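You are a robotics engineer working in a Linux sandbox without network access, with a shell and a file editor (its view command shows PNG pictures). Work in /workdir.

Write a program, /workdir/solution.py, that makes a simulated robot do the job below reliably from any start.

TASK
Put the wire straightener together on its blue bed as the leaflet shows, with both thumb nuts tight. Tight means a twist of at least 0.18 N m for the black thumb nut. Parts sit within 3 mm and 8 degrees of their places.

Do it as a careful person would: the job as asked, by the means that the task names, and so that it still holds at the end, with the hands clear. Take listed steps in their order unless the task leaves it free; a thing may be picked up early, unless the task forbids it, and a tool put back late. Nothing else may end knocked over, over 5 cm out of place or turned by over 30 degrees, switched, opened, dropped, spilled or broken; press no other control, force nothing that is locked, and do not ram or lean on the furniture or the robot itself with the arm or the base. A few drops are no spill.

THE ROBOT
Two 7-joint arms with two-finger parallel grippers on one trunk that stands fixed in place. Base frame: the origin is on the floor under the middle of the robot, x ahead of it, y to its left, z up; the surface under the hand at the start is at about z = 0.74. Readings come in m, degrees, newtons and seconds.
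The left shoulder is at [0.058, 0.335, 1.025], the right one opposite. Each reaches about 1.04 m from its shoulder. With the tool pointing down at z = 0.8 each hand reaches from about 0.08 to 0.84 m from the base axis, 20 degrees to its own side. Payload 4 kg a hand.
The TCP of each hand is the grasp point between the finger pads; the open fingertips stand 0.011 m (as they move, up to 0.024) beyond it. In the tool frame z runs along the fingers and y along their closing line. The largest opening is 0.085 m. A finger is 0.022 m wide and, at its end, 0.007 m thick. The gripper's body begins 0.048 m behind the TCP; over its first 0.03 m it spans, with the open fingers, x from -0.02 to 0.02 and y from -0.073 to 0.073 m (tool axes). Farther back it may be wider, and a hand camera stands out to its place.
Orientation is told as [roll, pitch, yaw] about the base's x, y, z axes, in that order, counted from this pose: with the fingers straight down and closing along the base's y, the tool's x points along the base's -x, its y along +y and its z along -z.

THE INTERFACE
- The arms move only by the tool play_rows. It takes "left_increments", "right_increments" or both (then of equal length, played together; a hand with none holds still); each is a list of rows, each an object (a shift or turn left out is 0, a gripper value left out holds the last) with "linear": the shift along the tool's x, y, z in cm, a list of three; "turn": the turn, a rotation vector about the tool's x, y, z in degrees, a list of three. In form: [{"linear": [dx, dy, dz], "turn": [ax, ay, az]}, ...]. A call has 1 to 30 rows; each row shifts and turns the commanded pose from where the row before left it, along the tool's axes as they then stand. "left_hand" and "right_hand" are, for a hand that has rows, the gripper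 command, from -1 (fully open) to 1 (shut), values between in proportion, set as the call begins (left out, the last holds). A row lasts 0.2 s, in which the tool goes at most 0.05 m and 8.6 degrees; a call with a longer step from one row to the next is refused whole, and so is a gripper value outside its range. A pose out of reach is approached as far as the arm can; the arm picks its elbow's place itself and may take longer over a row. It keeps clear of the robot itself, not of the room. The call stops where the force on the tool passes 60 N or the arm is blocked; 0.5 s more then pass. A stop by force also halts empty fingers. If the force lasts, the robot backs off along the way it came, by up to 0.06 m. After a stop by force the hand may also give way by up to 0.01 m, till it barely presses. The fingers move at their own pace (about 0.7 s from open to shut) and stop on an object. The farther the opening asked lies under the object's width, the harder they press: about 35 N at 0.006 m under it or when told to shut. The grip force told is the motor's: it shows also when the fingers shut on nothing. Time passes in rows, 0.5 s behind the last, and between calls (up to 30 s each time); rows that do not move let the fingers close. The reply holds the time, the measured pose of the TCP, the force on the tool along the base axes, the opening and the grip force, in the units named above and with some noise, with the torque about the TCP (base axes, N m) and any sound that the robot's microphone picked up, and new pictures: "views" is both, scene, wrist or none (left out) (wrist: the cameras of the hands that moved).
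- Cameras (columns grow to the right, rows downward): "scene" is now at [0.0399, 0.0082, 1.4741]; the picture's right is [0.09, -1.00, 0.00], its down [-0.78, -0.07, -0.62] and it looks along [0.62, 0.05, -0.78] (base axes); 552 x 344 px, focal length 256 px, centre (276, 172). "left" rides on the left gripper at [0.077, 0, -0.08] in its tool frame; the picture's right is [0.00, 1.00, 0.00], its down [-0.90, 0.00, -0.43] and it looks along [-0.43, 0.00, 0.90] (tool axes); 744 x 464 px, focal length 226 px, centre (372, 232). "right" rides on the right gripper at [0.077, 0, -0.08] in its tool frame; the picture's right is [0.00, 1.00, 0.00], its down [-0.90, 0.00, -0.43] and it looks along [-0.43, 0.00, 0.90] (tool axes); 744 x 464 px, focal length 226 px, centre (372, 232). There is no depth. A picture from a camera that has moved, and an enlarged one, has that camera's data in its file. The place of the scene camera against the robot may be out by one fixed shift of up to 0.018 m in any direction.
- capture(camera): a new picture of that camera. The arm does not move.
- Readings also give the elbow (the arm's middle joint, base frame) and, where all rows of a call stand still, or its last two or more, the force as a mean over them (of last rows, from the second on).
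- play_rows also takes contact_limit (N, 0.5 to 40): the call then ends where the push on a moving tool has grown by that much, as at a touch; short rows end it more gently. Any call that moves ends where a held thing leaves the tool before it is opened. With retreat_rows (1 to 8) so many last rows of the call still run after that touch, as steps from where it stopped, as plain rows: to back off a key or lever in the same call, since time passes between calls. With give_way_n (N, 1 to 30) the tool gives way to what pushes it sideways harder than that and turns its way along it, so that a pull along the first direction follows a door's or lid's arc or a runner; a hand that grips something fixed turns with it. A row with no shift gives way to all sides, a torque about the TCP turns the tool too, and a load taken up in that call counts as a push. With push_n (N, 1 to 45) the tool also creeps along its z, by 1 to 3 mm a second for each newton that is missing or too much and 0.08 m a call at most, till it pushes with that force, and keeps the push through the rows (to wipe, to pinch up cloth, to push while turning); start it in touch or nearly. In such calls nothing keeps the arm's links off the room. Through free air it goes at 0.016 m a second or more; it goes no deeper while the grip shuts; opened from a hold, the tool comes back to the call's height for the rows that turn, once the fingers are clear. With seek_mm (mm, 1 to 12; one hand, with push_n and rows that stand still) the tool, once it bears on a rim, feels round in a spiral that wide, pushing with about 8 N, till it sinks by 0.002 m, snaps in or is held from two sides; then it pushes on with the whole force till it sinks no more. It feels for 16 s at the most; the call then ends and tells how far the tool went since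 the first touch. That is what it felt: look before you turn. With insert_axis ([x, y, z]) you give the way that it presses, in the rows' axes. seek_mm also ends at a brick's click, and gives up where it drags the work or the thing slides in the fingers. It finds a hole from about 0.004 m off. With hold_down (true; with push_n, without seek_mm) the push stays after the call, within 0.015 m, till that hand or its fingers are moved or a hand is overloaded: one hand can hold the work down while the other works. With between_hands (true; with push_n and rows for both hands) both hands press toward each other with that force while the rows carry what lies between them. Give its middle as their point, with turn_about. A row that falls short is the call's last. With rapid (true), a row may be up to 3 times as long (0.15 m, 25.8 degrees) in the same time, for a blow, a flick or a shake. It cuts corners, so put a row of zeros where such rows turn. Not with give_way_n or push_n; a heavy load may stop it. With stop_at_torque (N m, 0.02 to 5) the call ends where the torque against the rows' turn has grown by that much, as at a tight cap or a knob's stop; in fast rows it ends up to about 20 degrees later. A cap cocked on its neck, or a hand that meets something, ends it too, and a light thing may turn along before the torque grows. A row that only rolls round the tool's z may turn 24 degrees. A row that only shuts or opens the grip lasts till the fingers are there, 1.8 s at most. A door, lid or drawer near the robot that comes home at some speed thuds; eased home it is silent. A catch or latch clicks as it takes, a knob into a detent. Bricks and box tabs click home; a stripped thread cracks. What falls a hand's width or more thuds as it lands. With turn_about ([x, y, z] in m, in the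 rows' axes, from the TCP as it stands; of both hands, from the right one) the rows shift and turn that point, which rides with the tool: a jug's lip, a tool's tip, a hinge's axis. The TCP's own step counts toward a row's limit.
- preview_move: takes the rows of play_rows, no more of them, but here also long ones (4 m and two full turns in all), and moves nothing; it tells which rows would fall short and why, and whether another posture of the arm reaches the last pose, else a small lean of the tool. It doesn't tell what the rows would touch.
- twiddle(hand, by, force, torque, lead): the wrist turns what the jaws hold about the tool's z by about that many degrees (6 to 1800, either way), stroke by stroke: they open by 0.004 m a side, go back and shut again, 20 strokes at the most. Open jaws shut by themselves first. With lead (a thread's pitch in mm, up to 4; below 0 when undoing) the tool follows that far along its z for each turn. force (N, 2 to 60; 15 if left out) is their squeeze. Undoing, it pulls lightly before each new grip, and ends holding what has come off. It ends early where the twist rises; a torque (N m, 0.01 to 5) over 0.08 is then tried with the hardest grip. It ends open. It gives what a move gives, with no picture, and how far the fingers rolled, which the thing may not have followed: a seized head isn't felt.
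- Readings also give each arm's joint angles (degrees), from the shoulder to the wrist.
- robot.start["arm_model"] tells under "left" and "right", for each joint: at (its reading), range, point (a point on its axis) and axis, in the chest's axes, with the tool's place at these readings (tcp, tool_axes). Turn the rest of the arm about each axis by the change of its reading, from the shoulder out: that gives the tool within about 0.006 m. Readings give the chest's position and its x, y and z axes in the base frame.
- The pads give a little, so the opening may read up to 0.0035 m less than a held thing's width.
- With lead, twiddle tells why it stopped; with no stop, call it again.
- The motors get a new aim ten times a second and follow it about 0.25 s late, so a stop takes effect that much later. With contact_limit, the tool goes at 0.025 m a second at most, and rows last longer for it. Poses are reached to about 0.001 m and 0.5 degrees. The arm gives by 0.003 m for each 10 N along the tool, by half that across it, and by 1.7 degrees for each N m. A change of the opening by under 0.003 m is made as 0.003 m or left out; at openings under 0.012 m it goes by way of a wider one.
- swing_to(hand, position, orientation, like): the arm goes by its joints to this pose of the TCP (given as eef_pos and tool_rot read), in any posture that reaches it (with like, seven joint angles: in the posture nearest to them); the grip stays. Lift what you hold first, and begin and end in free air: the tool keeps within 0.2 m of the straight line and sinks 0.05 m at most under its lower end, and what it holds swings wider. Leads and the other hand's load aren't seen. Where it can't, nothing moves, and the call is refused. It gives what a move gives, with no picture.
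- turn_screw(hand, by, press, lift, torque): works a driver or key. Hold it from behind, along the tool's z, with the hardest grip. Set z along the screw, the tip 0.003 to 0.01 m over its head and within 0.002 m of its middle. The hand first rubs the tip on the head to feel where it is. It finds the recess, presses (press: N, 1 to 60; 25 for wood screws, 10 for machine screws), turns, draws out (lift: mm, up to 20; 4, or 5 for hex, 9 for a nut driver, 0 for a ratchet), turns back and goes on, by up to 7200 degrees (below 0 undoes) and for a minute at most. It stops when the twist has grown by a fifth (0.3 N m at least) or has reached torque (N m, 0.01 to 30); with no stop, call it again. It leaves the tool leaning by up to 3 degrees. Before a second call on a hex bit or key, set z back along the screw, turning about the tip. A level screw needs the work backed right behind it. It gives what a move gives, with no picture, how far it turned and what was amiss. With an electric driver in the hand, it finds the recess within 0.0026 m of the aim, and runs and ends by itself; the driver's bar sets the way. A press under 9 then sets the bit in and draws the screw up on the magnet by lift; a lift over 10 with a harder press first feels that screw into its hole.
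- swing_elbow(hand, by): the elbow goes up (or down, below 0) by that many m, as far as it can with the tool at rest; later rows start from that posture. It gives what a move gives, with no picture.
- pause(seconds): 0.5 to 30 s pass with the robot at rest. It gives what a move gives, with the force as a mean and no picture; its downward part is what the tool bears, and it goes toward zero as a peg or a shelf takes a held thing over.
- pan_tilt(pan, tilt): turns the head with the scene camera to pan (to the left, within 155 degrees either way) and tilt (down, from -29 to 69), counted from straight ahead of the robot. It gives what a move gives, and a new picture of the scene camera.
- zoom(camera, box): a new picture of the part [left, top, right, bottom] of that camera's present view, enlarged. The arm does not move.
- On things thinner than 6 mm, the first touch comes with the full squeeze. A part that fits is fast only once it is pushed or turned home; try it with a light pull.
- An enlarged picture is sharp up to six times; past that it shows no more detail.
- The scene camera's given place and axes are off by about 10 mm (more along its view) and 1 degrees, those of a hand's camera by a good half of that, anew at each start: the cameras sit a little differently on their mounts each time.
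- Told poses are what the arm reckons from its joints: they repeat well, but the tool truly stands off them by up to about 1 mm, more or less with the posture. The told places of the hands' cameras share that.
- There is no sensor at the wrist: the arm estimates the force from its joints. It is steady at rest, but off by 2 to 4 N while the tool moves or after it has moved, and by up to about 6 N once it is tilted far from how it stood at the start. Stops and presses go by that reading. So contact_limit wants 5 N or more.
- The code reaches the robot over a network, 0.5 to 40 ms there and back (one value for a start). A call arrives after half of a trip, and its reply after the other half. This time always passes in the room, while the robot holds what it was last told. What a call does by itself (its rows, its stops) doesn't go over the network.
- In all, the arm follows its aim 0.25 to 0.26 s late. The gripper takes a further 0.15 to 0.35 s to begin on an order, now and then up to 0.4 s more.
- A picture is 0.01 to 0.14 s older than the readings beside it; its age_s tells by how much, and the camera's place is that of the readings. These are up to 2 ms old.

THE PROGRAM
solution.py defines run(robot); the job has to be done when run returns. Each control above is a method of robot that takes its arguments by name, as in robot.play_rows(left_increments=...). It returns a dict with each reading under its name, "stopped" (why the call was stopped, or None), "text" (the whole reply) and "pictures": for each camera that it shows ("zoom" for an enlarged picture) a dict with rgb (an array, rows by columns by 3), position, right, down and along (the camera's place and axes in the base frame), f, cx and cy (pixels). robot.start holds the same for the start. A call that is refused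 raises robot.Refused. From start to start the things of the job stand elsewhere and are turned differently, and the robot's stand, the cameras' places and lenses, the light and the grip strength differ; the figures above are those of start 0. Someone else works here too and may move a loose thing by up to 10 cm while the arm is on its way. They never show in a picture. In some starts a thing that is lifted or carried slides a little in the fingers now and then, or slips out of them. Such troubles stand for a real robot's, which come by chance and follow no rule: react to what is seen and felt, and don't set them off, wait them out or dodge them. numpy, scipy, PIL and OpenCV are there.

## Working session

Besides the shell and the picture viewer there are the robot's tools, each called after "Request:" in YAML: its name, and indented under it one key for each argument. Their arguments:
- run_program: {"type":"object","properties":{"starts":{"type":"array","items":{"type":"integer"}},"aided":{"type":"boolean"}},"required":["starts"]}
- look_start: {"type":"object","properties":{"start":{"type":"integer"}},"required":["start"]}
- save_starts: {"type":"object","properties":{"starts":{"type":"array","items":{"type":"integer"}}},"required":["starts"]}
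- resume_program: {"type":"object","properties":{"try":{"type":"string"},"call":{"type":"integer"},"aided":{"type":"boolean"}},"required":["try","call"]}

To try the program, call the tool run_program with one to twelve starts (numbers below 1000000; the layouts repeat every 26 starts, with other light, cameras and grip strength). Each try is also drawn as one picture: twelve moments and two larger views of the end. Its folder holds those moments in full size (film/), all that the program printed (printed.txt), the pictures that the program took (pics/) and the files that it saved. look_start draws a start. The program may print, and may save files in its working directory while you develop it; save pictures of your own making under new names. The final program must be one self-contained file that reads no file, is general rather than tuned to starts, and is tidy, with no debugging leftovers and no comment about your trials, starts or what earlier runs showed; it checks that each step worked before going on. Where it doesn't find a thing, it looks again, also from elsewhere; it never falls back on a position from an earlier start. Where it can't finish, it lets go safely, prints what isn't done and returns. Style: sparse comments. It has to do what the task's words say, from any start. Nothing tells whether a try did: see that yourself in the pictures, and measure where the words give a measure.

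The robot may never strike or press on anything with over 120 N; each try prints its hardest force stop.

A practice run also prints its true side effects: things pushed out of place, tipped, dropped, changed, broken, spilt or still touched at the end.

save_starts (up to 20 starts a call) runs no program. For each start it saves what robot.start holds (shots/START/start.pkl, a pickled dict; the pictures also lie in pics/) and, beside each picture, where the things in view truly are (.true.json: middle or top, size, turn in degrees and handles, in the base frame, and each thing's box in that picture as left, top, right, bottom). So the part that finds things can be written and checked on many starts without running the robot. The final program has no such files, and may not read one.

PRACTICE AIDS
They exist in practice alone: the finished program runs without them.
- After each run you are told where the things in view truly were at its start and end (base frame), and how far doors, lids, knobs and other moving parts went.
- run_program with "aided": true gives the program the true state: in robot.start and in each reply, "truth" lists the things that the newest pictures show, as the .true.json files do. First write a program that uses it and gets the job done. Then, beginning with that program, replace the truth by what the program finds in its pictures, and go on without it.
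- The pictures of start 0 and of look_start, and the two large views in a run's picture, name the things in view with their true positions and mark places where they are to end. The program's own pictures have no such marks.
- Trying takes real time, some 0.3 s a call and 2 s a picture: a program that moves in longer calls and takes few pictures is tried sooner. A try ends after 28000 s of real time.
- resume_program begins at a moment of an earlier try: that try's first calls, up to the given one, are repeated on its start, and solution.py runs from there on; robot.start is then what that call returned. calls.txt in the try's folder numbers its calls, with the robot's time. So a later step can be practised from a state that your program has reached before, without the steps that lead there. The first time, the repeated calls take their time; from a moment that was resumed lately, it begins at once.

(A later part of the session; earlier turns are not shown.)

```bash
cd /workdir && cat src/a_geom.py src/b_shapes.py src/c_vision.py
```

```text
"""Assembles the wire straightener on its blue bed, step by step as the leaflet shows.

Poses are 4x4 matrices in metres; the shapes of the parts are written in millimetres.
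"""
import collections
import contextlib
import copy
import functools
import itertools

import cv2
import numpy as np
from scipy.optimize import least_squares
from scipy.spatial.transform import Rotation

MM = 1e-3
DEG = np.pi / 180
EX, EY, EZ = np.eye(3)
HANDS = ("left", "right")
def log(*a): print(*[np.round(np.asarray(x, float), 2).tolist() if isinstance(x, (np.ndarray, np.floating, float)) else x for x in a], file=open('log.txt', 'a'))


# ---------------------------------------------------------------- geometry

def rot(vector):
    return cv2.Rodrigues(np.asarray(vector, float))[0]


def rotvec(matrix):
    return Rotation.from_matrix(matrix[:3, :3]).as_rotvec()


def pose(position=(0, 0, 0), rotation=None):
    out = np.eye(4)
    out[:3, 3] = position
    if rotation is not None:
        out[:3, :3] = rotation
    return out


def inv(a):
    return pose(-a[:3, :3].T @ a[:3, 3], a[:3, :3].T)


def apply(a, points):
    return np.asarray(points, float) @ a[:3, :3].T + a[:3, 3]


def shifted(a, offset):
    return pose(a[:3, 3] + offset, a[:3, :3])


def nudged(a, twist):
    """Shifts a pose by twist[:3] and turns it by twist[3:] about its own origin."""
    return pose(a[:3, 3] + twist[:3], rot(twist[3:6]) @ a[:3, :3])


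def twist_between(a, b):
    return np.r_[b[:3, 3] - a[:3, 3], rotvec(b @ inv(a))]


def about(a, point, rotation):
    """Turns a pose about a point."""
    return pose(point + rotation @ (a[:3, 3] - point), rotation @ a[:3, :3])


def unit(v):
    return v / (np.linalg.norm(v, axis=-1, keepdims=True) + 1e-12)


def angle(a, b):
    return np.arccos(np.clip((unit(a) * unit(b)).sum(-1), -1, 1))


def turn_between(a, b):
    return np.arccos(np.clip(((a[..., :3, :3] * b[..., :3, :3]).sum((-1, -2)) - 1) / 2, -1, 1))


def align(a, b):
    """The least rotation that takes direction a to direction b."""
    axis = np.cross(a, b)
    if np.linalg.norm(axis) < 1e-6:
        axis = np.cross(a, EX if abs(unit(a)[0]) < 0.9 else EY)
    return rot(unit(axis) * angle(a, b))


def wrap(a):
    return (a + np.pi) % (2 * np.pi) - np.pi


# ---------------------------------------------------------------- shapes

class Shape:
    """A solid of boxes and upright cylinders, with the edges that a camera can see on it."""

    def __init__(self, spacing=1.5):
        self.spacing = spacing
        self.boxes = np.zeros((0, 6))
        self.cylinders = np.zeros((0, 5))
        self.barrels = np.zeros((0, 4))
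        self.points = np.zeros((0, 3))
        self.tangents = np.zeros((0, 3))
        self.pieces = []

    def hull(self):
        return np.vstack(self.pieces)

    def middle(self):
        return (self.hull.min(0) + self.hull.max(0)) / 2

    def radius(self):
        return np.linalg.norm(self.hull - self.middle, axis=1).max()

    def _steps(self, length, least=2):
        n = max(least, int(round(length / self.spacing)))
        return (np.arange(n) + 0.5) / n

    def _edge(self, points, tangents):
        self.points = np.vstack([self.points, points * MM])
        self.tangents = np.vstack([self.tangents, np.broadcast_to(tangents, points.shape)])

    def line(self, a, b):
        a, b = np.array(a, float), np.array(b, float)
        self._edge(a + np.outer(0.04 + 0.92 * self._steps(np.linalg.norm(b - a)), b - a), unit(b - a))

    def ring(self, centre, radius, u=EX, v=EY):
        t = 2 * np.pi * self._steps(2 * np.pi * radius, 16)[:, None]
        self._edge(centre + radius * (np.cos(t) * u + np.sin(t) * v), np.cos(t) * v - np.sin(t) * u)

    def box(self, a, b, edges=True, round_off=0.0):
        low, high = np.minimum(a, b) + round_off, np.maximum(a, b) - round_off
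        self.boxes = np.vstack([self.boxes, np.r_[low + high, high - low] * MM / 2])
        corners = np.array(list(itertools.product(*zip(low, high))), float)
        self.pieces.append(corners * MM)
        for p, q in itertools.combinations(corners, 2):
            if edges and np.count_nonzero(p - q) == 1:
                self.line(p, q)

    def cylinder(self, x, y, radius, bottom, top, sides=True):
        self.cylinders = np.vstack([self.cylinders, np.array([x, y, radius, bottom, top]) * MM])
        t = np.arange(48) * np.pi / 12
        self.pieces.append(np.c_[x + radius * np.cos(t), y + radius * np.sin(t), np.repeat([bottom, top], 24)] * MM)
        if sides:
            z = bottom + (top - bottom) * self._steps(top - bottom)
            self.barrels = np.vstack([self.barrels, np.c_[x + 0 * z, y + 0 * z, z, radius + 0 * z] * MM])

    def hides(self, points, eye, grow):
        """Which lines of sight from the points to the eye pass through the solid, grown by a margin."""
        p, d = points[:, None], (eye - points)[:, None] + 1e-12
        half = self.boxes[:, 3:] + grow
        a, b = (self.boxes[:, :3] - half - p) / d, (self.boxes[:, :3] + half - p) / d
        hidden = (np.maximum(np.minimum(a, b).max(2), 0) < np.minimum(np.maximum(a, b).min(2), 1)).any(1)
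        c = self.cylinders
        if len(c):
            off, flat = p[..., :2] - c[:, :2], d[..., :2]
            square = (flat ** 2).sum(2)
            mid = -(off * flat).sum(2) / square
            span = np.sqrt(np.maximum(mid ** 2 - ((off ** 2).sum(2) - (c[:, 2] + grow) ** 2) / square, 0))
            a, b = (c[:, 3] - grow - p[..., 2]) / d[..., 2], (c[:, 4] + grow - p[..., 2]) / d[..., 2]
            enter = np.maximum(np.maximum(mid - span, np.minimum(a, b)), 0)
            hidden |= (enter < np.minimum(np.minimum(mid + span, np.maximum(a, b)), 1)).any(1)
        return hidden

    def edges(self, eye):
        """Points on all edges and on the outlines of the cylinders as seen from the eye, with their tangents."""
        b = self.barrels
        toward = eye[:2] - b[:, :2]
        lean = np.arccos(np.minimum(b[:, 3] / (np.linalg.norm(toward, axis=1) + 1e-9), 1))
        t = np.arctan2(toward[:, 1], toward[:, 0])
        sides = [b[:, :3] + b[:, 3:] * np.c_[np.cos(a), np.sin(a), 0 * a] for a in (t - lean, t + lean)]
        return np.vstack([self.points] + sides), np.vstack([self.tangents, np.tile(EZ, (2 * len(b), 1))])

    def shows(self, points, tangents, eye):
        return ~self.hides(points, eye, -0.06 * MM) & (np.abs((unit(eye - points) * tangents).sum(1)) < 0.95)

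    def distance(self, points):
        p, c = points[:, None], self.cylinders
        round_gap = np.stack([np.linalg.norm(p[..., :2] - c[:, :2], axis=2) - c[:, 2],
                              np.maximum(c[:, 3] - p[..., 2], p[..., 2] - c[:, 4])], 2)
        best = np.full(len(points), np.inf)
        for gap in (np.abs(p - self.boxes[:, :3]) - self.boxes[:, 3:], round_gap):
            if gap.size:
                signed = np.linalg.norm(np.maximum(gap, 0), axis=2) + np.minimum(gap.max(2), 0)
                best = np.minimum(best, signed.min(1))
        return best


def add_pin(shape, x, y, radius, bottom, top, chamfer):
    shape.cylinder(x, y, radius, bottom, top - chamfer)
    shape.cylinder(x, y, radius - chamfer, top - chamfer, top, sides=False)
    for z, r in ((top, radius - chamfer), (top - chamfer, radius), (bottom, radius)):
        shape.ring((x, y, z), r)


def add_wall(shape, a, b, outward, thickness, height, chamfer):
    a, b, outward = (np.r_[v, 0.0] for v in (a, b, outward))
    shape.box(a, b + outward * thickness + EZ * (height - chamfer), edges=False)
    shape.box(a + outward * chamfer, b + outward * thickness + EZ * height, edges=False)
    for out, z in ((0, 0), (0, height - chamfer), (chamfer, height), (thickness, height), (thickness, 0)):
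        shape.line(a + outward * out + EZ * z, b + outward * out + EZ * z)


def add_bush(shape, radius, bottom, top, bore, ends=(-1, 1), chamfer=0.6):
    """A chamfered disc on the z axis, with the mouth of its bore at the given ends."""
    shape.cylinder(0, 0, radius, bottom + chamfer, top - chamfer)
    shape.cylinder(0, 0, radius - chamfer, bottom, top, sides=False)
    for end, z in ((-1, bottom), (1, top)):
        shape.ring((0, 0, z - end * chamfer), radius)
        if end in ends:
            shape.ring((0, 0, z), radius - chamfer)
            shape.ring((0, 0, z - 0.05 * end * chamfer), bore)


BOARD_SIZE, BED_SIZE = np.array([320, 880, 18]), np.array([112, 250, 17.5])
PINS = [(17, -50), (17, 0), (17, 50)]
POSTS = [(-17, -81), (17, 81)]
POST_TOP, STUD_TOP = 26.5, 42.5


def pins_shape():
    s = Shape(3)
    for x, y in PINS:
        add_pin(s, x, y, 3.97, 0, 26.1, 1.2)
    for x, y in POSTS:
        s.cylinder(x, y, 6.97, 0, POST_TOP)
        s.cylinder(x, y, 3, POST_TOP, STUD_TOP - 1)
        for z, r in ((0, 6.97), (POST_TOP, 6.97), (STUD_TOP, 2)):
            s.ring((x, y, z), r)
    return s


def bed_shape():
    """The bed's frame lies in the middle of its top face; x points from the bar's slot to the fixed pins."""
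    s = pins_shape()
    s.box(BED_SIZE * (-0.5, -0.5, -1), BED_SIZE * (0.5, 0.5, 0), round_off=0.35)
    for side, j in itertools.product((-1, 1), repeat=2):
        add_wall(s, (-41.3, 25 * side + 10.45 * j), (-4.7, 25 * side + 10.45 * j), (0, j), 3.1, 5, 1)
        add_wall(s, (-10.3, 110 * side + 6.35 * j), (10.3, 110 * side + 6.35 * j), (0, j), 3.1, 9, 1.2)
        add_wall(s, (10.3 * j, 110 * side - 6.35), (10.3 * j, 110 * side + 6.35), (j, 0), 3.1, 9, 1.2)
    for side in (-1, 1):
        add_wall(s, (-4.7, 25 * side - 10.45), (-4.7, 25 * side + 10.45), (1, 0), 3.1, 5, 1)
        add_wall(s, (-49.2, 40.45 * side), (-37.6, 40.45 * side), (0, side), 4.05, 6, 1)
    add_wall(s, (-49.2, -40.45), (-49.2, 40.45), (-1, 0), 4.05, 6, 1)
    return s


def part_shapes():
    """Each part's frame lies in the middle of its underside, with z up as it is fitted."""
    s = {name: Shape(1.2) for name in ("block", "spacer", "roller", "guide", "nut")}
    s.update(bar=Shape(2.5), plate=Shape(4))
    s["block"].box((-18, -10, 0), (18, 10, 10), round_off=0.22)
    add_pin(s["block"], 6.2, 0, 3.97, 9.8, 26, 1.2)
    s["bar"].box((-3.5, -40, 0), (3.5, 40, 26), round_off=0.12)
    add_bush(s["spacer"], 7.97, 0, 10, 4.55)
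    add_bush(s["roller"], 15.95, 0, 5, 4.55, ends=(-1,))
    add_bush(s["roller"], 15.95, 9, 14, 4.55, ends=(1,))
    s["roller"].cylinder(0, 0, 13.5, 5, 9, sides=False)
    s["guide"].box((-10, -6, 0), (10, 6, 30), round_off=0.22)
    add_bush(s["nut"], 12.96, 3.6, 16, 3.6, ends=(1,))
    add_bush(s["nut"], 8, 0, 4.2, 3.5, ends=(-1,))
    s["plate"].box((-27.95, -93.9, 0), (27.95, 93.9, 6))
    for side in (-1, 1):
        s["guide"].ring((0, 5.78 * side, 17), 1.9, EX, EZ)
    for (x, y), z in itertools.product(POSTS, (0, 6)):
        s["plate"].ring((x, y, z), 3.65)
    return s


def finger_tip(opening):
    """How far the fingertips stand beyond the TCP (mm) at an opening (mm)."""
    return np.sqrt(57.15 ** 2 - (opening / 2 - 4.9) ** 2) - 32.5


def gripper_shape(opening):
    """The first four boxes are the fingers; the last two hold the camera."""
    s, half, tip = Shape(), opening / 2, finger_tip(opening)
    for x, y0, y1, z0, z1 in ((11, half, half + 7.2, tip - 37.5, tip),
                              (7.5, half + 7, half + 12.3, tip - 38, tip - 4.5),
                              (19.5, half, half + 14, tip - 52, tip - 37),
                              (14, half + 14, half + 31, tip - 56, tip - 42),
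                              (19.5, max(half - 17, 0), min(half + 42, 74), -55, tip - 52)):
        for side in (-1, 1):
            s.box((-x, side * y0, z0), (x, side * y1, z1), edges=False)
    for low, high in (((-20, -74, -100), (20, 74, -48)), ((-60, -21, -124), (-20, 21, -83)),
                      ((-39, -39, -200), (39, 39, -98)), ((36, -14, -126), (96, 14, -84)),
                      ((30, -49, -175), (74, 49, -132))):
        s.box(low, high, edges=False)
    return s


def skin(boxes, spacing):
    points = []
    for box in boxes:
        steps = [np.linspace(-1, 1, int(np.ceil(2 * half / (spacing * MM))) + 1) for half in box[3:]]
        grid = np.stack(np.meshgrid(*steps), -1).reshape(-1, 3)
        points.append(box[:3] + box[3:] * grid[np.abs(grid).max(1) == 1])
    return np.vstack(points)


@functools.cache
def gripper_skin(opening):
    """Points all over the fingers, and over the rest of the gripper."""
    boxes = gripper_shape(opening).boxes
    return skin(boxes[:4], 5), skin(boxes[4:], 16)


def slab(size):
    """A box whose frame lies in the middle of its top face."""
    s = Shape(8)
    s.box(np.multiply(size, (-0.5, -0.5, -1)), np.multiply(size, (0.5, 0.5, 0)))
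    return s


SHAPES = dict(part_shapes(), bed=bed_shape(), pins=pins_shape(), heap=slab(BED_SIZE), board=slab(BOARD_SIZE),
              top=slab(BOARD_SIZE * (1, 1, 0)), support=slab((80, 13, 12)))
ROUND = ("spacer", "roller", "nut")
FLIPPABLE = ("spacer", "roller", "bar")


@functools.cache
def symmetries(kind):
    """The poses, in a part's own frame, that leave it as it is."""
    turns = range(0, 360, 15 if kind in ROUND else 360 if kind == "block" else 180)
    flips = (0, 180) if kind in FLIPPABLE else (0,)
    return np.array([about(pose(), SHAPES[kind].middle, rot(EZ * turn * DEG) @ rot(EY * flip * DEG))
                     for flip in flips for turn in turns])


class Thing:
    def __init__(self, kind, at, shape=None, tumbled=False):
        self.kind, self.at, self.shape = kind, at, shape or SHAPES[kind]
        self.tumbled, self.certainty = tumbled, 0.0

    @property
    def centre(self):
        return apply(self.at, self.shape.middle)

    @property
    def hull(self):
        return apply(self.at, self.shape.hull)

    def hides(self, points, eye, grow=0.5 * MM):
        rays = unit(points - eye)
        off = self.centre - eye
        near = off @ off - (rays @ off) ** 2 < (self.shape.radius + 2 * grow) ** 2
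        if near.any():
            back = inv(self.at)
            near[near] = self.shape.hides(apply(back, points[near]), apply(back, eye), grow)
        return near


# ---------------------------------------------------------------- pictures

def leading(scored, count):
    return sorted(scored, key=lambda entry: -entry[0])[:count]


def best_of(scored):
    return max(scored, key=lambda entry: entry[0], default=(0.0, None))


def disc(radius):
    radius = max(int(round(radius)), 1)
    return cv2.getStructuringElement(cv2.MORPH_ELLIPSE if radius < 16 else cv2.MORPH_RECT, (2 * radius + 1,) * 2)


def widened(mask, radius):
    return cv2.dilate(mask.astype(np.uint8), disc(radius)) > 0


def opened(mask, radius):
    return cv2.morphologyEx(mask.astype(np.uint8), cv2.MORPH_OPEN, disc(radius)) > 0


def filled(mask):
    """A mask without its holes, but for those that make up a good part of the picture."""
    _, labels, stats, _ = cv2.connectedComponentsWithStats((~mask).astype(np.uint8), connectivity=4)
    return mask | (stats[:, cv2.CC_STAT_AREA] < 0.01 * mask.size)[labels]


class Shot:
    """A picture of a hand camera, with the place that it was taken from."""

    def __init__(self, picture, arm):
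        u, _, v = np.linalg.svd(np.stack([picture[k] for k in ("right", "down", "along")], 1))
        self.arm, self.told = arm, pose(picture["position"], u @ v)
        self.f, self.principal = picture["f"], np.array([picture["cx"], picture["cy"]]) - 0.5
        self.rgb = np.asarray(picture["rgb"])
        self.size = np.array(self.rgb.shape[1::-1])
        self.tone = cv2.GaussianBlur(np.log(self.rgb.astype(np.float32) + 16), (0, 0), 0.8)
        self.tool = self.told @ inv(arm.bracket)
        self.gripper = Thing("gripper", self.tool, gripper_shape(arm.opening))
        self.gripper.shape.boxes = self.gripper.shape.boxes[:-4]
        self.gripper.shape.pieces = self.gripper.shape.pieces[:-4]

    @property
    def camera(self):
        return self.told @ self.arm.mount

    @property
    def tint(self):
        """Warmth (red over blue), greenness and brightness; the first two hardly change in shadow."""
        red, green, blue = np.moveaxis(cv2.GaussianBlur(self.tone, (0, 0), 0.7), 2, 0)
        return np.dstack([red - blue, green - (red + blue) / 2, (red + green + blue) / 3])

    @property
    def eye(self):
        return self.camera[:3, 3]

    def project(self, points, camera=None):
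        q = apply(inv(self.camera if camera is None else camera), points)
        return q[..., :2] / np.maximum(q[..., 2:], 1e-3) * self.f + self.principal

    def on_level(self, pixels, z):
        flat = (np.asarray(pixels, float) - self.principal) / self.f
        rays = np.concatenate([flat, np.ones_like(flat[..., :1])], -1) @ self.camera[:3, :3].T
        return self.eye + rays * (z - self.eye[2]) / np.minimum(rays[..., 2:], -1e-3)

    def pixel_size(self, point):
        return max(apply(inv(self.camera), point)[2], 0.01) / self.f

    def ground_pixel(self, level):
        return self.pixel_size(self.on_level(self.size / 2, level))

    def frames(self, points, border=4):
        uv = self.project(points)
        return ((uv > border) & (uv < self.size - 1 - border)).all(-1)

    def silhouette(self, things):
        mask = np.zeros(self.size[::-1], np.uint8)
        for thing in things:
            for piece in thing.shape.pieces:
                uv = np.clip(self.project(apply(thing.at, piece)), -2e4, 2e4)
                cv2.fillConvexPoly(mask, cv2.convexHull(np.round(uv).astype(np.int32)), 1)
        return mask

    def outline(self, thing, others=()):
        """The thing's edge points (in its own frame) that are in sight, with their pixels and normals."""
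        eye = apply(inv(thing.at), self.eye)
        local, tangents = thing.shape.edges(eye)
        points = apply(thing.at, local)
        seen = self.frames(points)
        seen[seen] = thing.shape.shows(local[seen], tangents[seen], eye)
        for other in (self.gripper, *others):
            if other is not thing:
                seen[seen] = ~other.hides(points[seen], self.eye)
        uv = self.project(points[seen])
        along = unit(self.project(apply(thing.at, local[seen] + 1e-4 * tangents[seen])) - uv)
        return local[seen], uv, along[:, ::-1] * (1, -1)

    def edges_near(self, uv, normals, reach):
        """For each pixel the offset along its normal to the likeliest edge, and how distinct that is (0 to 1)."""
        steps = np.arange(-int(reach) - 3, int(reach) + 4)
        profile = 0
        for aside in range(-2, 3):
            grid = (uv + aside * normals[:, ::-1] * (1, -1))[:, None] + steps[:, None] * normals[:, None]
            profile = profile + cv2.remap(self.tone, grid.astype(np.float32), None, cv2.INTER_LINEAR,
                                          borderMode=cv2.BORDER_REPLICATE) / 5
        slope = np.linalg.norm(profile[:, 2:] - profile[:, :-2], axis=2) / 2
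        before, here, after = slope[:, :-2], slope[:, 1:-1], slope[:, 2:]
        peak = (here >= before) & (here > after)
        merit = peak * here / (here + 0.04) * np.exp(-(steps[2:-2] / reach) ** 2)
        best = np.arange(len(uv)), merit.argmax(1)
        fine = 0.5 * (before - after)[best] / np.minimum((before - 2 * here + after)[best], -1e-6)
        strength = (here * peak)[best] ** 2
        return steps[2:-2][best[1]] + fine * peak[best], strength / (strength + 0.025 ** 2)


def matches(thing, shot, others, reach):
    local, uv, normals = shot.outline(thing, others)
    if not len(local):
        return local, uv, normals, np.zeros(0), 1.0
    pixels = np.clip(reach / shot.pixel_size(thing.centre), 2, 30)
    offsets, weights = shot.edges_near(uv, normals, pixels)
    return local, uv + offsets[:, None] * normals, normals, weights, 0.3 * pixels


def edge_scores(thing, shot, others):
    local, targets, normals, weights, _ = matches(thing, shot, others, 0.5 * MM)
    miss = ((shot.project(apply(thing.at, local)) - targets) * normals).sum(1)
    return local, weights * np.exp(-(miss / max(0.45 * MM / shot.pixel_size(thing.centre), 1.3)) ** 2)


def agreement(thing, shots, others=()):
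    """The share of the thing's edges in sight that the pictures show where they should be."""
    scores = np.concatenate([edge_scores(thing, shot, others)[1] for shot in shots])
    return scores.sum() / (len(scores) + 3)


def refine(thing, shots, slack, others=(), reaches=(2, 1.2, 0.7, 0.4), axes=np.eye(3)):
    """Pulls a thing's pose onto the edges in the pictures.

    slack holds how far it may be from its present pose: three shifts (mm) and three turns (degrees) on the axes.
    """
    start, first = thing.centre, thing.at[:3, :3]
    frame = np.kron(np.eye(2), axes)
    stiffness = frame @ np.diag((np.array(slack) * np.repeat([MM, DEG], 3)) ** -2.0) @ frame.T
    for reach in reaches:
        found = [matches(thing, shot, others, reach * MM) for shot in shots]
        for _ in range(3):
            normal = stiffness.copy()
            gradient = stiffness @ np.r_[thing.centre - start, rotvec(thing.at[:3, :3] @ first.T)]
            for shot, (local, targets, normals, weights, spread) in zip(shots, found):
                points, camera = apply(thing.at, local), shot.camera
                q = apply(inv(camera), points)
                miss = ((shot.project(points) - targets) * normals).sum(1)
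                pull = np.c_[normals, -(normals * q[:, :2]).sum(1) / q[:, 2]] * shot.f / q[:, 2:] @ camera[:3, :3].T
                rows = np.c_[pull, np.cross(points - thing.centre, pull)]
                trust = 0.25 * weights / (spread ** 2 + miss ** 2)
                normal += rows.T @ (trust[:, None] * rows)
                gradient += rows.T @ (trust * miss)
            step = -np.linalg.solve(normal, gradient)
            thing.at = shifted(about(thing.at, thing.centre, rot(step[3:])), step[:3])
    return agreement(thing, shots, others)


class EdgeMap:
    """A coarse map of a picture's edges by direction, to try many poses of a thing quickly."""

    def __init__(self, shot, near, grain, search):
        self.shot = shot
        self.scale = min(1.0, shot.pixel_size(near) / grain)
        self.search = int(np.ceil(search / shot.pixel_size(near) * self.scale))
        small = cv2.resize(shot.tone, None, fx=self.scale, fy=self.scale, interpolation=cv2.INTER_AREA)
        gx, gy = cv2.Sobel(small, -1, 1, 0) / 8, cv2.Sobel(small, -1, 0, 1) / 8
        whole = (gx ** 2 + gy ** 2).sum(2) + 1e-9
        maps = []
        for a in np.arange(8) * np.pi / 8:
            power = ((gx * np.cos(a) + gy * np.sin(a)) ** 2).sum(2)
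            maps.append(cv2.GaussianBlur((power / whole) ** 3 * power / (power + 0.05 ** 2), (0, 0), 0.7))
        self.maps = np.pad(np.array(maps, np.float32), ((0, 0), *[(self.search + 1,) * 2] * 2))

    def votes(self, thing, others=()):
        """How well a thing's edges fit, for each shift in the picture."""
        _, uv, normals = self.shot.outline(thing, others)
        bins = np.round(np.arctan2(normals[:, 1], normals[:, 0]) * 8 / np.pi).astype(int) % 8
        corner = np.round((uv + 0.5) * self.scale + 0.5).astype(int)
        side = 2 * self.search + 1
        windows = np.lib.stride_tricks.sliding_window_view(self.maps, (side, side), (1, 2))
        return windows[bins, corner[:, 1], corner[:, 0]].sum(0) / (len(uv) + 3)

    def index(self, start, places):
        """Where in the votes a shift from start to each of the places is found."""
        shifts = np.round((self.shot.project(places) - self.shot.project(start)) * self.scale).astype(int)
        return np.clip(shifts + self.search, 0, 2 * self.search) @ (1, 2 * self.search + 1)

    def slide(self, thing, others=()):
        """Shifts a thing on its level to where its edges fit best, and tells how well."""
        votes, centre = self.votes(thing, others), thing.centre
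        row, column = np.unravel_index(votes.argmax(), votes.shape)
        pixel = self.shot.project(centre) + (np.array([column, row]) - self.search) / self.scale
        thing.at = shifted(thing.at, self.shot.on_level(pixel, centre[2]) - centre)
        return votes.max()


def calibrate(arm, sightings, bed, rise=20):
    """Finds how the camera sits on the hand, and where the bed is, from shots with their matches on the bed.

    rise is how far the bed's height may be out (mm).
    """
    slack = np.r_[[8 * MM] * 3, [0.8 * DEG] * 3, [20 * MM] * 2, rise * MM, [5 * DEG] * 3,
                  ([0.25 * MM] * 3 + [0.04 * DEG] * 3) * len(sightings)]

    def unpack(x):
        v = (x * slack).reshape(-1, 6)
        return pose(v[0, :3], rot(v[0, 3:])), nudged(bed, v[1]), v[2:]

    def misses(x, robust):
        mount, at, errors = unpack(x)
        out = [x, at[:2, 2] / (0.15 * DEG)]
        for error, (shot, (local, targets, normals, weights, spread)) in zip(errors, sightings):
            seen = shot.project(apply(at, local), nudged(shot.told @ mount, error))
            miss = ((seen - targets) * normals).sum(1) / spread
            out.append(0.5 * weights * (np.sign(miss) * np.sqrt(np.log1p(miss ** 2)) if robust else miss))
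        return np.concatenate(out)

    x = np.zeros(len(slack))
    for robust in (False, True):
        x = least_squares(misses, x, args=(robust,), max_nfev=15).x
    arm.mount, bed, _ = unpack(x)
    return bed


def lock_bed(shot, guess):
    """Fits the bed to one picture from a rough pose; gives how well it agrees, and the bed."""
    centre = guess[:3, 3]
    edges, tries = EdgeMap(shot, centre, 1.6 * MM, 30 * MM), []
    for turn, closer in itertools.product((-2, 0, 2), np.linspace(-0.09, 0.09, 9)):
        bed = Thing("bed", shifted(about(guess, centre, rot(EZ * turn * DEG)), (shot.eye - centre) * closer))
        edges.slide(bed)
        tries.append((edges.slide(bed), bed))
    reaches = (4, 3, 2, 1.5, 1, 0.7, 0.4)
    return best_of((refine(bed, [shot], (9, 9, 9, 2, 2, 2), (), reaches), bed) for _, bed in leading(tries, 3))


def sight_bed(shot, level):
    """Looks for the bed in the largest blue patch."""
    blue = opened(shot.tint[..., 0] < -0.15, 1).astype(np.uint8)
    contour = max(cv2.findContours(blue, cv2.RETR_EXTERNAL, cv2.CHAIN_APPROX_NONE)[0], key=cv2.contourArea, default=None)
    if contour is None or cv2.contourArea(contour) < 3000:
        return 0.0, None
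    centre, size, turn = cv2.minAreaRect(shot.on_level(contour[:, 0], level)[:, :2].astype(np.float32))
    yaws = (turn + 90 * (size[0] > size[1]) + np.array([0, 180])) * DEG
    return best_of(lock_bed(shot, pose((*centre, level), rot(EZ * yaw))) for yaw in yaws)
```

```bash
cd /workdir && cat src/d_terrain.py src/e_arm.py
```

```text
# ---------------------------------------------------------------- terrain

MAP_CORNER, MAP_SIZE = np.array([0.0, -0.9]), np.array([1250, 1800])


def cells(points):
    return np.clip((points[..., :2] - MAP_CORNER) / MM + 0.5, 0, MAP_SIZE - 1).astype(np.int32)


class Terrain:
    """How high everything stands, in cells of a millimetre."""

    def __init__(self, ground, things=()):
        layer = np.zeros_like(ground)
        pieces = [apply(thing.at, piece) for thing in things for piece in thing.shape.pieces]
        for corners in sorted(pieces, key=lambda c: c[:, 2].max()):
            cv2.fillConvexPoly(layer, cv2.convexHull(cells(corners)[:, ::-1].copy()), corners[:, 2].max())
        self.layers = {0: np.maximum(layer, ground)}

    def height(self, points, margin=0):
        if margin not in self.layers:
            self.layers[margin] = (cv2.dilate if margin > 0 else cv2.erode)(self.layers[0], disc(abs(margin)))
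        index = cells(points)
        return self.layers[margin][index[..., 0], index[..., 1]]

    def sunk(self, poses, points, margin=0):
        """For each pose, how far the points that it carries lie under the terrain, widened by a margin (mm)."""
        depths = [np.zeros(0)]
        for first in range(0, len(poses), 500):
            some = poses[first:first + 500]
            world = points @ some[:, :3, :3].transpose(0, 2, 1) + some[:, None, :3, 3]
            depths.append((self.height(world, margin) - world[..., 2]).max(1))
        return np.concatenate(depths)


def map_grid(level, step):
    x, y = np.meshgrid(*(MAP_CORNER[k] + np.arange(0, MAP_SIZE[k], step) * MM for k in (0, 1)), indexing="ij")
    return np.dstack([x, y, np.full_like(x, level)])


def depth_in(mask):
    return cv2.distanceTransform(mask.astype(np.uint8), cv2.DIST_L2, 5)


def cloth_in(tint, pixel):
    """The pixels of the green cloth, with its stripes and folds."""
    green = opened((tint[..., 1] > 0.17) & (tint[..., 0] < 0), MM / pixel)
    _, labels, stats, _ = cv2.connectedComponentsWithStats((~opened(~green, 14 * MM / pixel)).astype(np.uint8))
    large = (labels > 0) & (stats[:, cv2.CC_STAT_AREA] * (pixel / MM) ** 2 > 500)[labels]
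    return filled(widened(large, 2.7 * MM / pixel))


def map_ground(shots, board):
    """The table's heights. Large patches that are neither wood nor cloth, such as the leaflet, rise as steep mounds."""
    table = board.hull[:, 2].min()
    grid = map_grid(table, 2)
    beside = (np.abs(apply(inv(board.at), grid)[..., :2]) - BOARD_SIZE[:2] * MM / 2).max(2)
    views, odd, pale = np.zeros((3, *beside.shape))
    for shot in shots:
        uv = shot.project(grid).astype(np.float32)
        clear = ~widened(shot.silhouette([shot.gripper]), 8) & ~widened(shot.silhouette([board]), 1)
        seen = (cv2.remap(clear.astype(np.uint8), uv, None, cv2.INTER_NEAREST) > 0) & (beside < 0.3)
        tint = cv2.remap(shot.tint, uv, None, cv2.INTER_LINEAR)
        if (seen & (beside < 0.05)).sum() > 300:
            tint -= np.median(tint[seen & (beside < 0.05)], 0)
            weight = seen / ((grid - shot.eye) ** 2).sum(2) ** 2
            views += weight
            cloth = cloth_in(tint + (-0.14, 0.07, 0), 2 * MM) & (tint[..., 2] < -0.3)
            odd += weight * ~widened(cloth, 2) * (((tint[..., :2] / (0.13, 0.09)) ** 2).sum(2) > 1)
            pale += weight * ((tint[..., 0] < -0.13) & (tint[..., 2] > -0.3))
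    patches = opened(filled(~opened(odd <= 0.5 * views, 1)), 9)
    heights = np.minimum(depth_in(patches) * 4 * MM, 0.05)
    card = np.zeros(beside.shape, np.uint8)
    _, labels = cv2.connectedComponents(opened(patches, 20).astype(np.uint8))
    for label in range(1, labels.max() + 1):
        if (pale > 0.5 * views)[labels == label].mean() > 0.3:
            cv2.fillConvexPoly(card, cv2.convexHull(cv2.findNonZero((labels == label).astype(np.uint8))), 1)
    heights = np.maximum(heights, np.minimum(depth_in(card) * 5 * MM, 0.3))
    return cv2.resize(heights, tuple(MAP_SIZE[::-1])) + np.float32(table)


# ---------------------------------------------------------------- arms

DOWN = np.diag([-1.0, 1.0, -1.0])
UPPER_ARM, FOREARM, HAND = 0.4208, 0.3143, 0.3094
FULL_OPENING = 85.2


def aimed(direction, spin):
    """The tool's axes when it points in a direction, spun about the vertical before it leans."""
    return align(-EZ, direction) @ rot(EZ * spin) @ DOWN


def spin_of(tool):
    flat = align(-EZ, tool[:3, 2]).T @ tool[:3, :3] @ DOWN
    return np.arctan2(flat[1, 0], flat[0, 0])


def glide(start, goal, step, laps=0):
    """Poses, one for each row, from start to goal; laps adds whole turns to the spin."""
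    spin = wrap(spin_of(goal) - spin_of(start)) + 2 * np.pi * laps
    lean = rotvec(align(start[:3, 2], goal[:3, 2]))
    way = goal[:3, 3] - start[:3, 3]
    count = int(max(np.linalg.norm(way) / step, (abs(spin) + 1.1 * np.linalg.norm(lean)) / (8.2 * DEG))) + 1
    return [pose(start[:3, 3] + t * way, aimed(rot(lean * t) @ start[:3, 2], spin_of(start) + t * spin))
            for t in np.arange(1, count + 1) / count]


@functools.cache
def attitudes():
    """A spread of tool poses that point more or less down."""
    directions = [-EZ] + [rot(EZ * heading * DEG) @ rot(EY * lean * DEG) @ -EZ
                          for lean in (12, 24, 36) for heading in range(0, 360, 30)]
    return np.array([pose(rotation=aimed(d, spin * DEG)) for d in directions for spin in range(0, 360, 20)])


def as_rows(start, poses):
    steps = [inv(a) @ b for a, b in zip([start] + poses, poses)]
    return [{"linear": (s[:3, 3] * 100).tolist(), "turn": (rotvec(s) / DEG).tolist()} for s in steps]


class Arm:
    def __init__(self, robot, name, readings):
        self.robot, self.name, self.readings = robot, name, readings
        self.side = 1 if name == "left" else -1
        model, picture = robot.start["arm_model"][name], robot.start["pictures"][name]
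        self.shoulder = np.array(readings["chest position"]) + np.r_[model["point"][0][:2], model["point"][1][2]]
        tool_axes, points, axes = (np.array(model[k]) for k in ("tool_axes", "point", "axis"))
        self.roll_sense = np.sign(axes[6] @ tool_axes[2])
        hinge = tool_axes @ np.cross(points[5] - points[3], tool_axes[2])
        self.roll_zero = model["at"][6] * DEG + self.roll_sense * np.arctan2(hinge[1], hinge[0])
        self.mount, self.bracket = np.eye(4), np.eye(4)
        self.bracket = inv(self.tool) @ Shot(picture, self).told
        self.native = picture["f"], np.array([picture["cx"], picture["cy"]]), np.array(picture["rgb"].shape[1::-1])
        self.aim = self.tool  # the commanded pose, from which rows count
        self.home, self.usual_swivel = self.read("joint angles"), (self.swivel + 20 * DEG) / 2

    def read(self, what):
        return self.readings[f"{self.name}_{what}"]

    @property
    def tool(self):
        return pose(self.read("eef_pos"), Rotation.from_euler("xyz", self.read("tool_rot"), True).as_matrix() @ DOWN)

    @property
    def opening(self):
        return self.read("gripper_width") / MM

    @property
    def roll(self):
        return self.read("joint angles")[6] * DEG

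    @property
    def swivel(self):
        """How far the elbow is swung outward from its highest place."""
        line = unit(apply(self.tool, -HAND * EZ) - self.shoulder)
        out, elbow = unit(np.cross(EZ, line)), self.read("elbow") - self.shoulder
        return np.arctan2(self.side * elbow @ out, elbow @ np.cross(line, out))

    @property
    def tangled(self):
        """Whether the elbow has strayed or the wrist has flipped."""
        return abs(self.swivel - self.usual_swivel) > 50 * DEG or self.read("joint angles")[5] * self.home[5] < 0

    @property
    def camera(self):
        """The camera's pose in the tool frame."""
        return self.bracket @ self.mount

    def posture(self, tools):
        """For tool poses: the reach to spare, the bend of the wrist, the last joint's angle and the forearm's twist."""
        z = tools[:, :3, 2]
        span = tools[:, :3, 3] - HAND * z - self.shoulder
        length, line = np.linalg.norm(span, axis=1, keepdims=True), unit(span)
        out = unit(np.cross(EZ, line))
        bulge = np.cos(self.usual_swivel) * np.cross(line, out) + np.sin(self.usual_swivel) * self.side * out
        along = (length ** 2 + UPPER_ARM ** 2 - FOREARM ** 2) / (2 * length)
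        elbow = along * line + np.sqrt(np.maximum(UPPER_ARM ** 2 - along ** 2, 0)) * bulge
        forearm = unit(span - elbow)
        hinge = np.einsum("nij,ni->nj", tools[:, :3, :3], np.cross(forearm, z))
        roll = wrap(self.roll_zero - self.roll_sense * np.arctan2(hinge[:, 1], hinge[:, 0]))
        twist = angle(np.cross(bulge, line), np.cross(forearm, z))
        return UPPER_ARM + FOREARM - length[:, 0], angle(forearm, z), roll, twist

    def strain(self, tools):
        """A cost for each tool pose that grows toward the arm's limits and is infinite past them."""
        spare, bend, roll, twist = self.posture(tools)
        cost = (np.maximum(0.035 - spare, 0) / 0.02) ** 2 + (np.maximum(np.abs(roll) / DEG - 115, 0) / 30) ** 2
        cost += (np.maximum(35 - bend / DEG, 0) / 15) ** 2 + (np.maximum(bend / DEG - 95, 0) / 12) ** 2
        across = -self.side * (tools[:, 1, 3] - HAND * tools[:, 1, 2])
        cost += (np.maximum(across - 0.1, 0) / 0.1) ** 2 + (np.maximum(twist / DEG - 80, 0) / 20) ** 2
        beyond = (spare < 0.006) | (spare > 0.36) | (bend > 112 * DEG) | (np.abs(roll) > 152 * DEG) | (across > 0.25)
        return np.where(beyond, np.inf, cost)

    def is_at(self, goal, tolerance=2 * MM):
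        return np.linalg.norm((self.tool - goal)[:3, 3]) < tolerance and turn_between(self.tool, goal) < 10 * tolerance

    def call(self, control, **arguments):
        reply = getattr(self.robot, control)(**arguments)
        self.readings.update(reply)
        if reply["stopped"] or control != "play_rows" or "push_n" in arguments:
            self.aim = self.tool
        return reply

    def play(self, rows, **options):
        return self.call("play_rows", **{f"{self.name}_increments": rows}, **options)["stopped"]

    def follow(self, poses, **options):
        """Plays the poses as rows; tells whether the tool got to the last."""
        for first in range(0, len(poses), 30):
            some = poses[first:first + 30]
            if self.play(as_rows(self.aim, some), **options) or not self.is_at(some[-1]) and self.play([{}] * 3):
                return False
            if not self.is_at(some[-1]):
                self.aim = some[-1] if "contact_limit" in options else self.tool
                return False
            self.aim = nudged(some[-1], twist_between(some[-1], self.tool) / 4)
        return True

    def move(self, goal, step=0.02, **options):
        return self.follow(glide(self.aim, goal, step), **options)

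    def ease_up(self, height):
        """Raises the hand unless what it holds is caught; tells whether it came up."""
        return self.move(shifted(self.aim, height * EZ), 0.005, contact_limit=15)

    def route(self, goal, terrain, load=None):
        """Poses that take the hand, and the points of its load, to the goal just clear of the terrain."""
        def widest_roll(poses):
            roll = np.unwrap(self.posture(np.array(poses))[2])
            return np.abs(roll - roll[0] + self.roll).max()

        start, step = self.aim, 0.04 if load is None else 0.02
        poses = np.array(min(([start] + glide(start, goal, step, laps) for laps in (-1, 0, 1)), key=widest_roll))
        points = np.vstack(gripper_skin(round(self.opening)) + (() if load is None else (load,)))
        for _ in range(3):
            short = np.maximum(0.012 - self.posture(poses)[0], 0)[:, None]
            poses[:, :3, 3] -= 1.1 * short * unit((poses[:, :3, 3] - self.shoulder) * (1, 1, 0))
            lowest = poses[:, 2, 3] + terrain.sunk(poses, points, 12) + (0.015 if load is None else 0.006)
            lowest = np.max([np.pad(lowest, 1, "edge")[k:k + len(poses)] for k in range(3)], 0)
            apart = np.abs(np.subtract.outer(*[np.arange(len(poses))] * 2))
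            poses[:, 2, 3] = np.maximum(poses[:, 2, 3], (lowest - 0.5 * step * apart).max(1))
        poses = [start, *poses, goal]
        return [p for a, b in zip(poses, poses[1:]) if np.abs(a - b).max() > 1e-6 for p in glide(a, b, 1.15 * step)]

    def vantage(self, target, distance, terrain, wish):
        """The best tool pose from which the camera sees the target, with its cost; wish rates poses and sight lines."""
        tools = attitudes().copy()
        rays = tools[:, :3, :3] @ self.camera[:3, :3] @ unit(np.array([0, -0.1, 1]))
        tools[:, :3, 3] = target - distance * rays - tools[:, :3, :3] @ self.camera[:3, 3]
        line = target - rays[:, None] * np.linspace(0.012, distance, 60)[:, None]
        cost = self.strain(tools) + wish(tools, rays) + 0.3 * turn_between(tools, self.tool)
        cost += 3 * (terrain.height(line, 3) > line[..., 2]).any(1)
        cost[terrain.sunk(tools, np.vstack(gripper_skin(round(self.opening)))[::3], 12) > -0.025] = np.inf
        return cost.min(), tools[cost.argmin()]

    def grip(self, opening):
        self.play([{}], **{f"{self.name}_hand": float(np.clip(1 - 2 * opening / FULL_OPENING, -1, 1))})

    def holds(self, width):
        return max(width - 3.8, 3) < self.opening < width + 3

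    def snap(self, points=None):
        """A picture of the hand's camera, enlarged to show the points."""
        if points is None:
            reply = self.robot.capture(camera=self.name)
        else:
            f, principal, size = self.native
            q = apply(inv(self.tool @ self.camera), points)
            uv = np.clip(q[:, :2] / np.maximum(q[:, 2:], 0.01) * f + principal, 0, size)
            half = size / 2 * np.clip(((uv.max(0) - uv.min(0)) / size).max(), 1 / 6, 1)
            middle = np.clip((uv.max(0) + uv.min(0)) / 2, half, size - half)
            reply = self.robot.zoom(camera=self.name, box=[int(round(v)) for v in (*(middle - half), *(middle + half))])
        self.readings.update(reply)
        return Shot(reply["pictures"][self.name if points is None else "zoom"], self)
```

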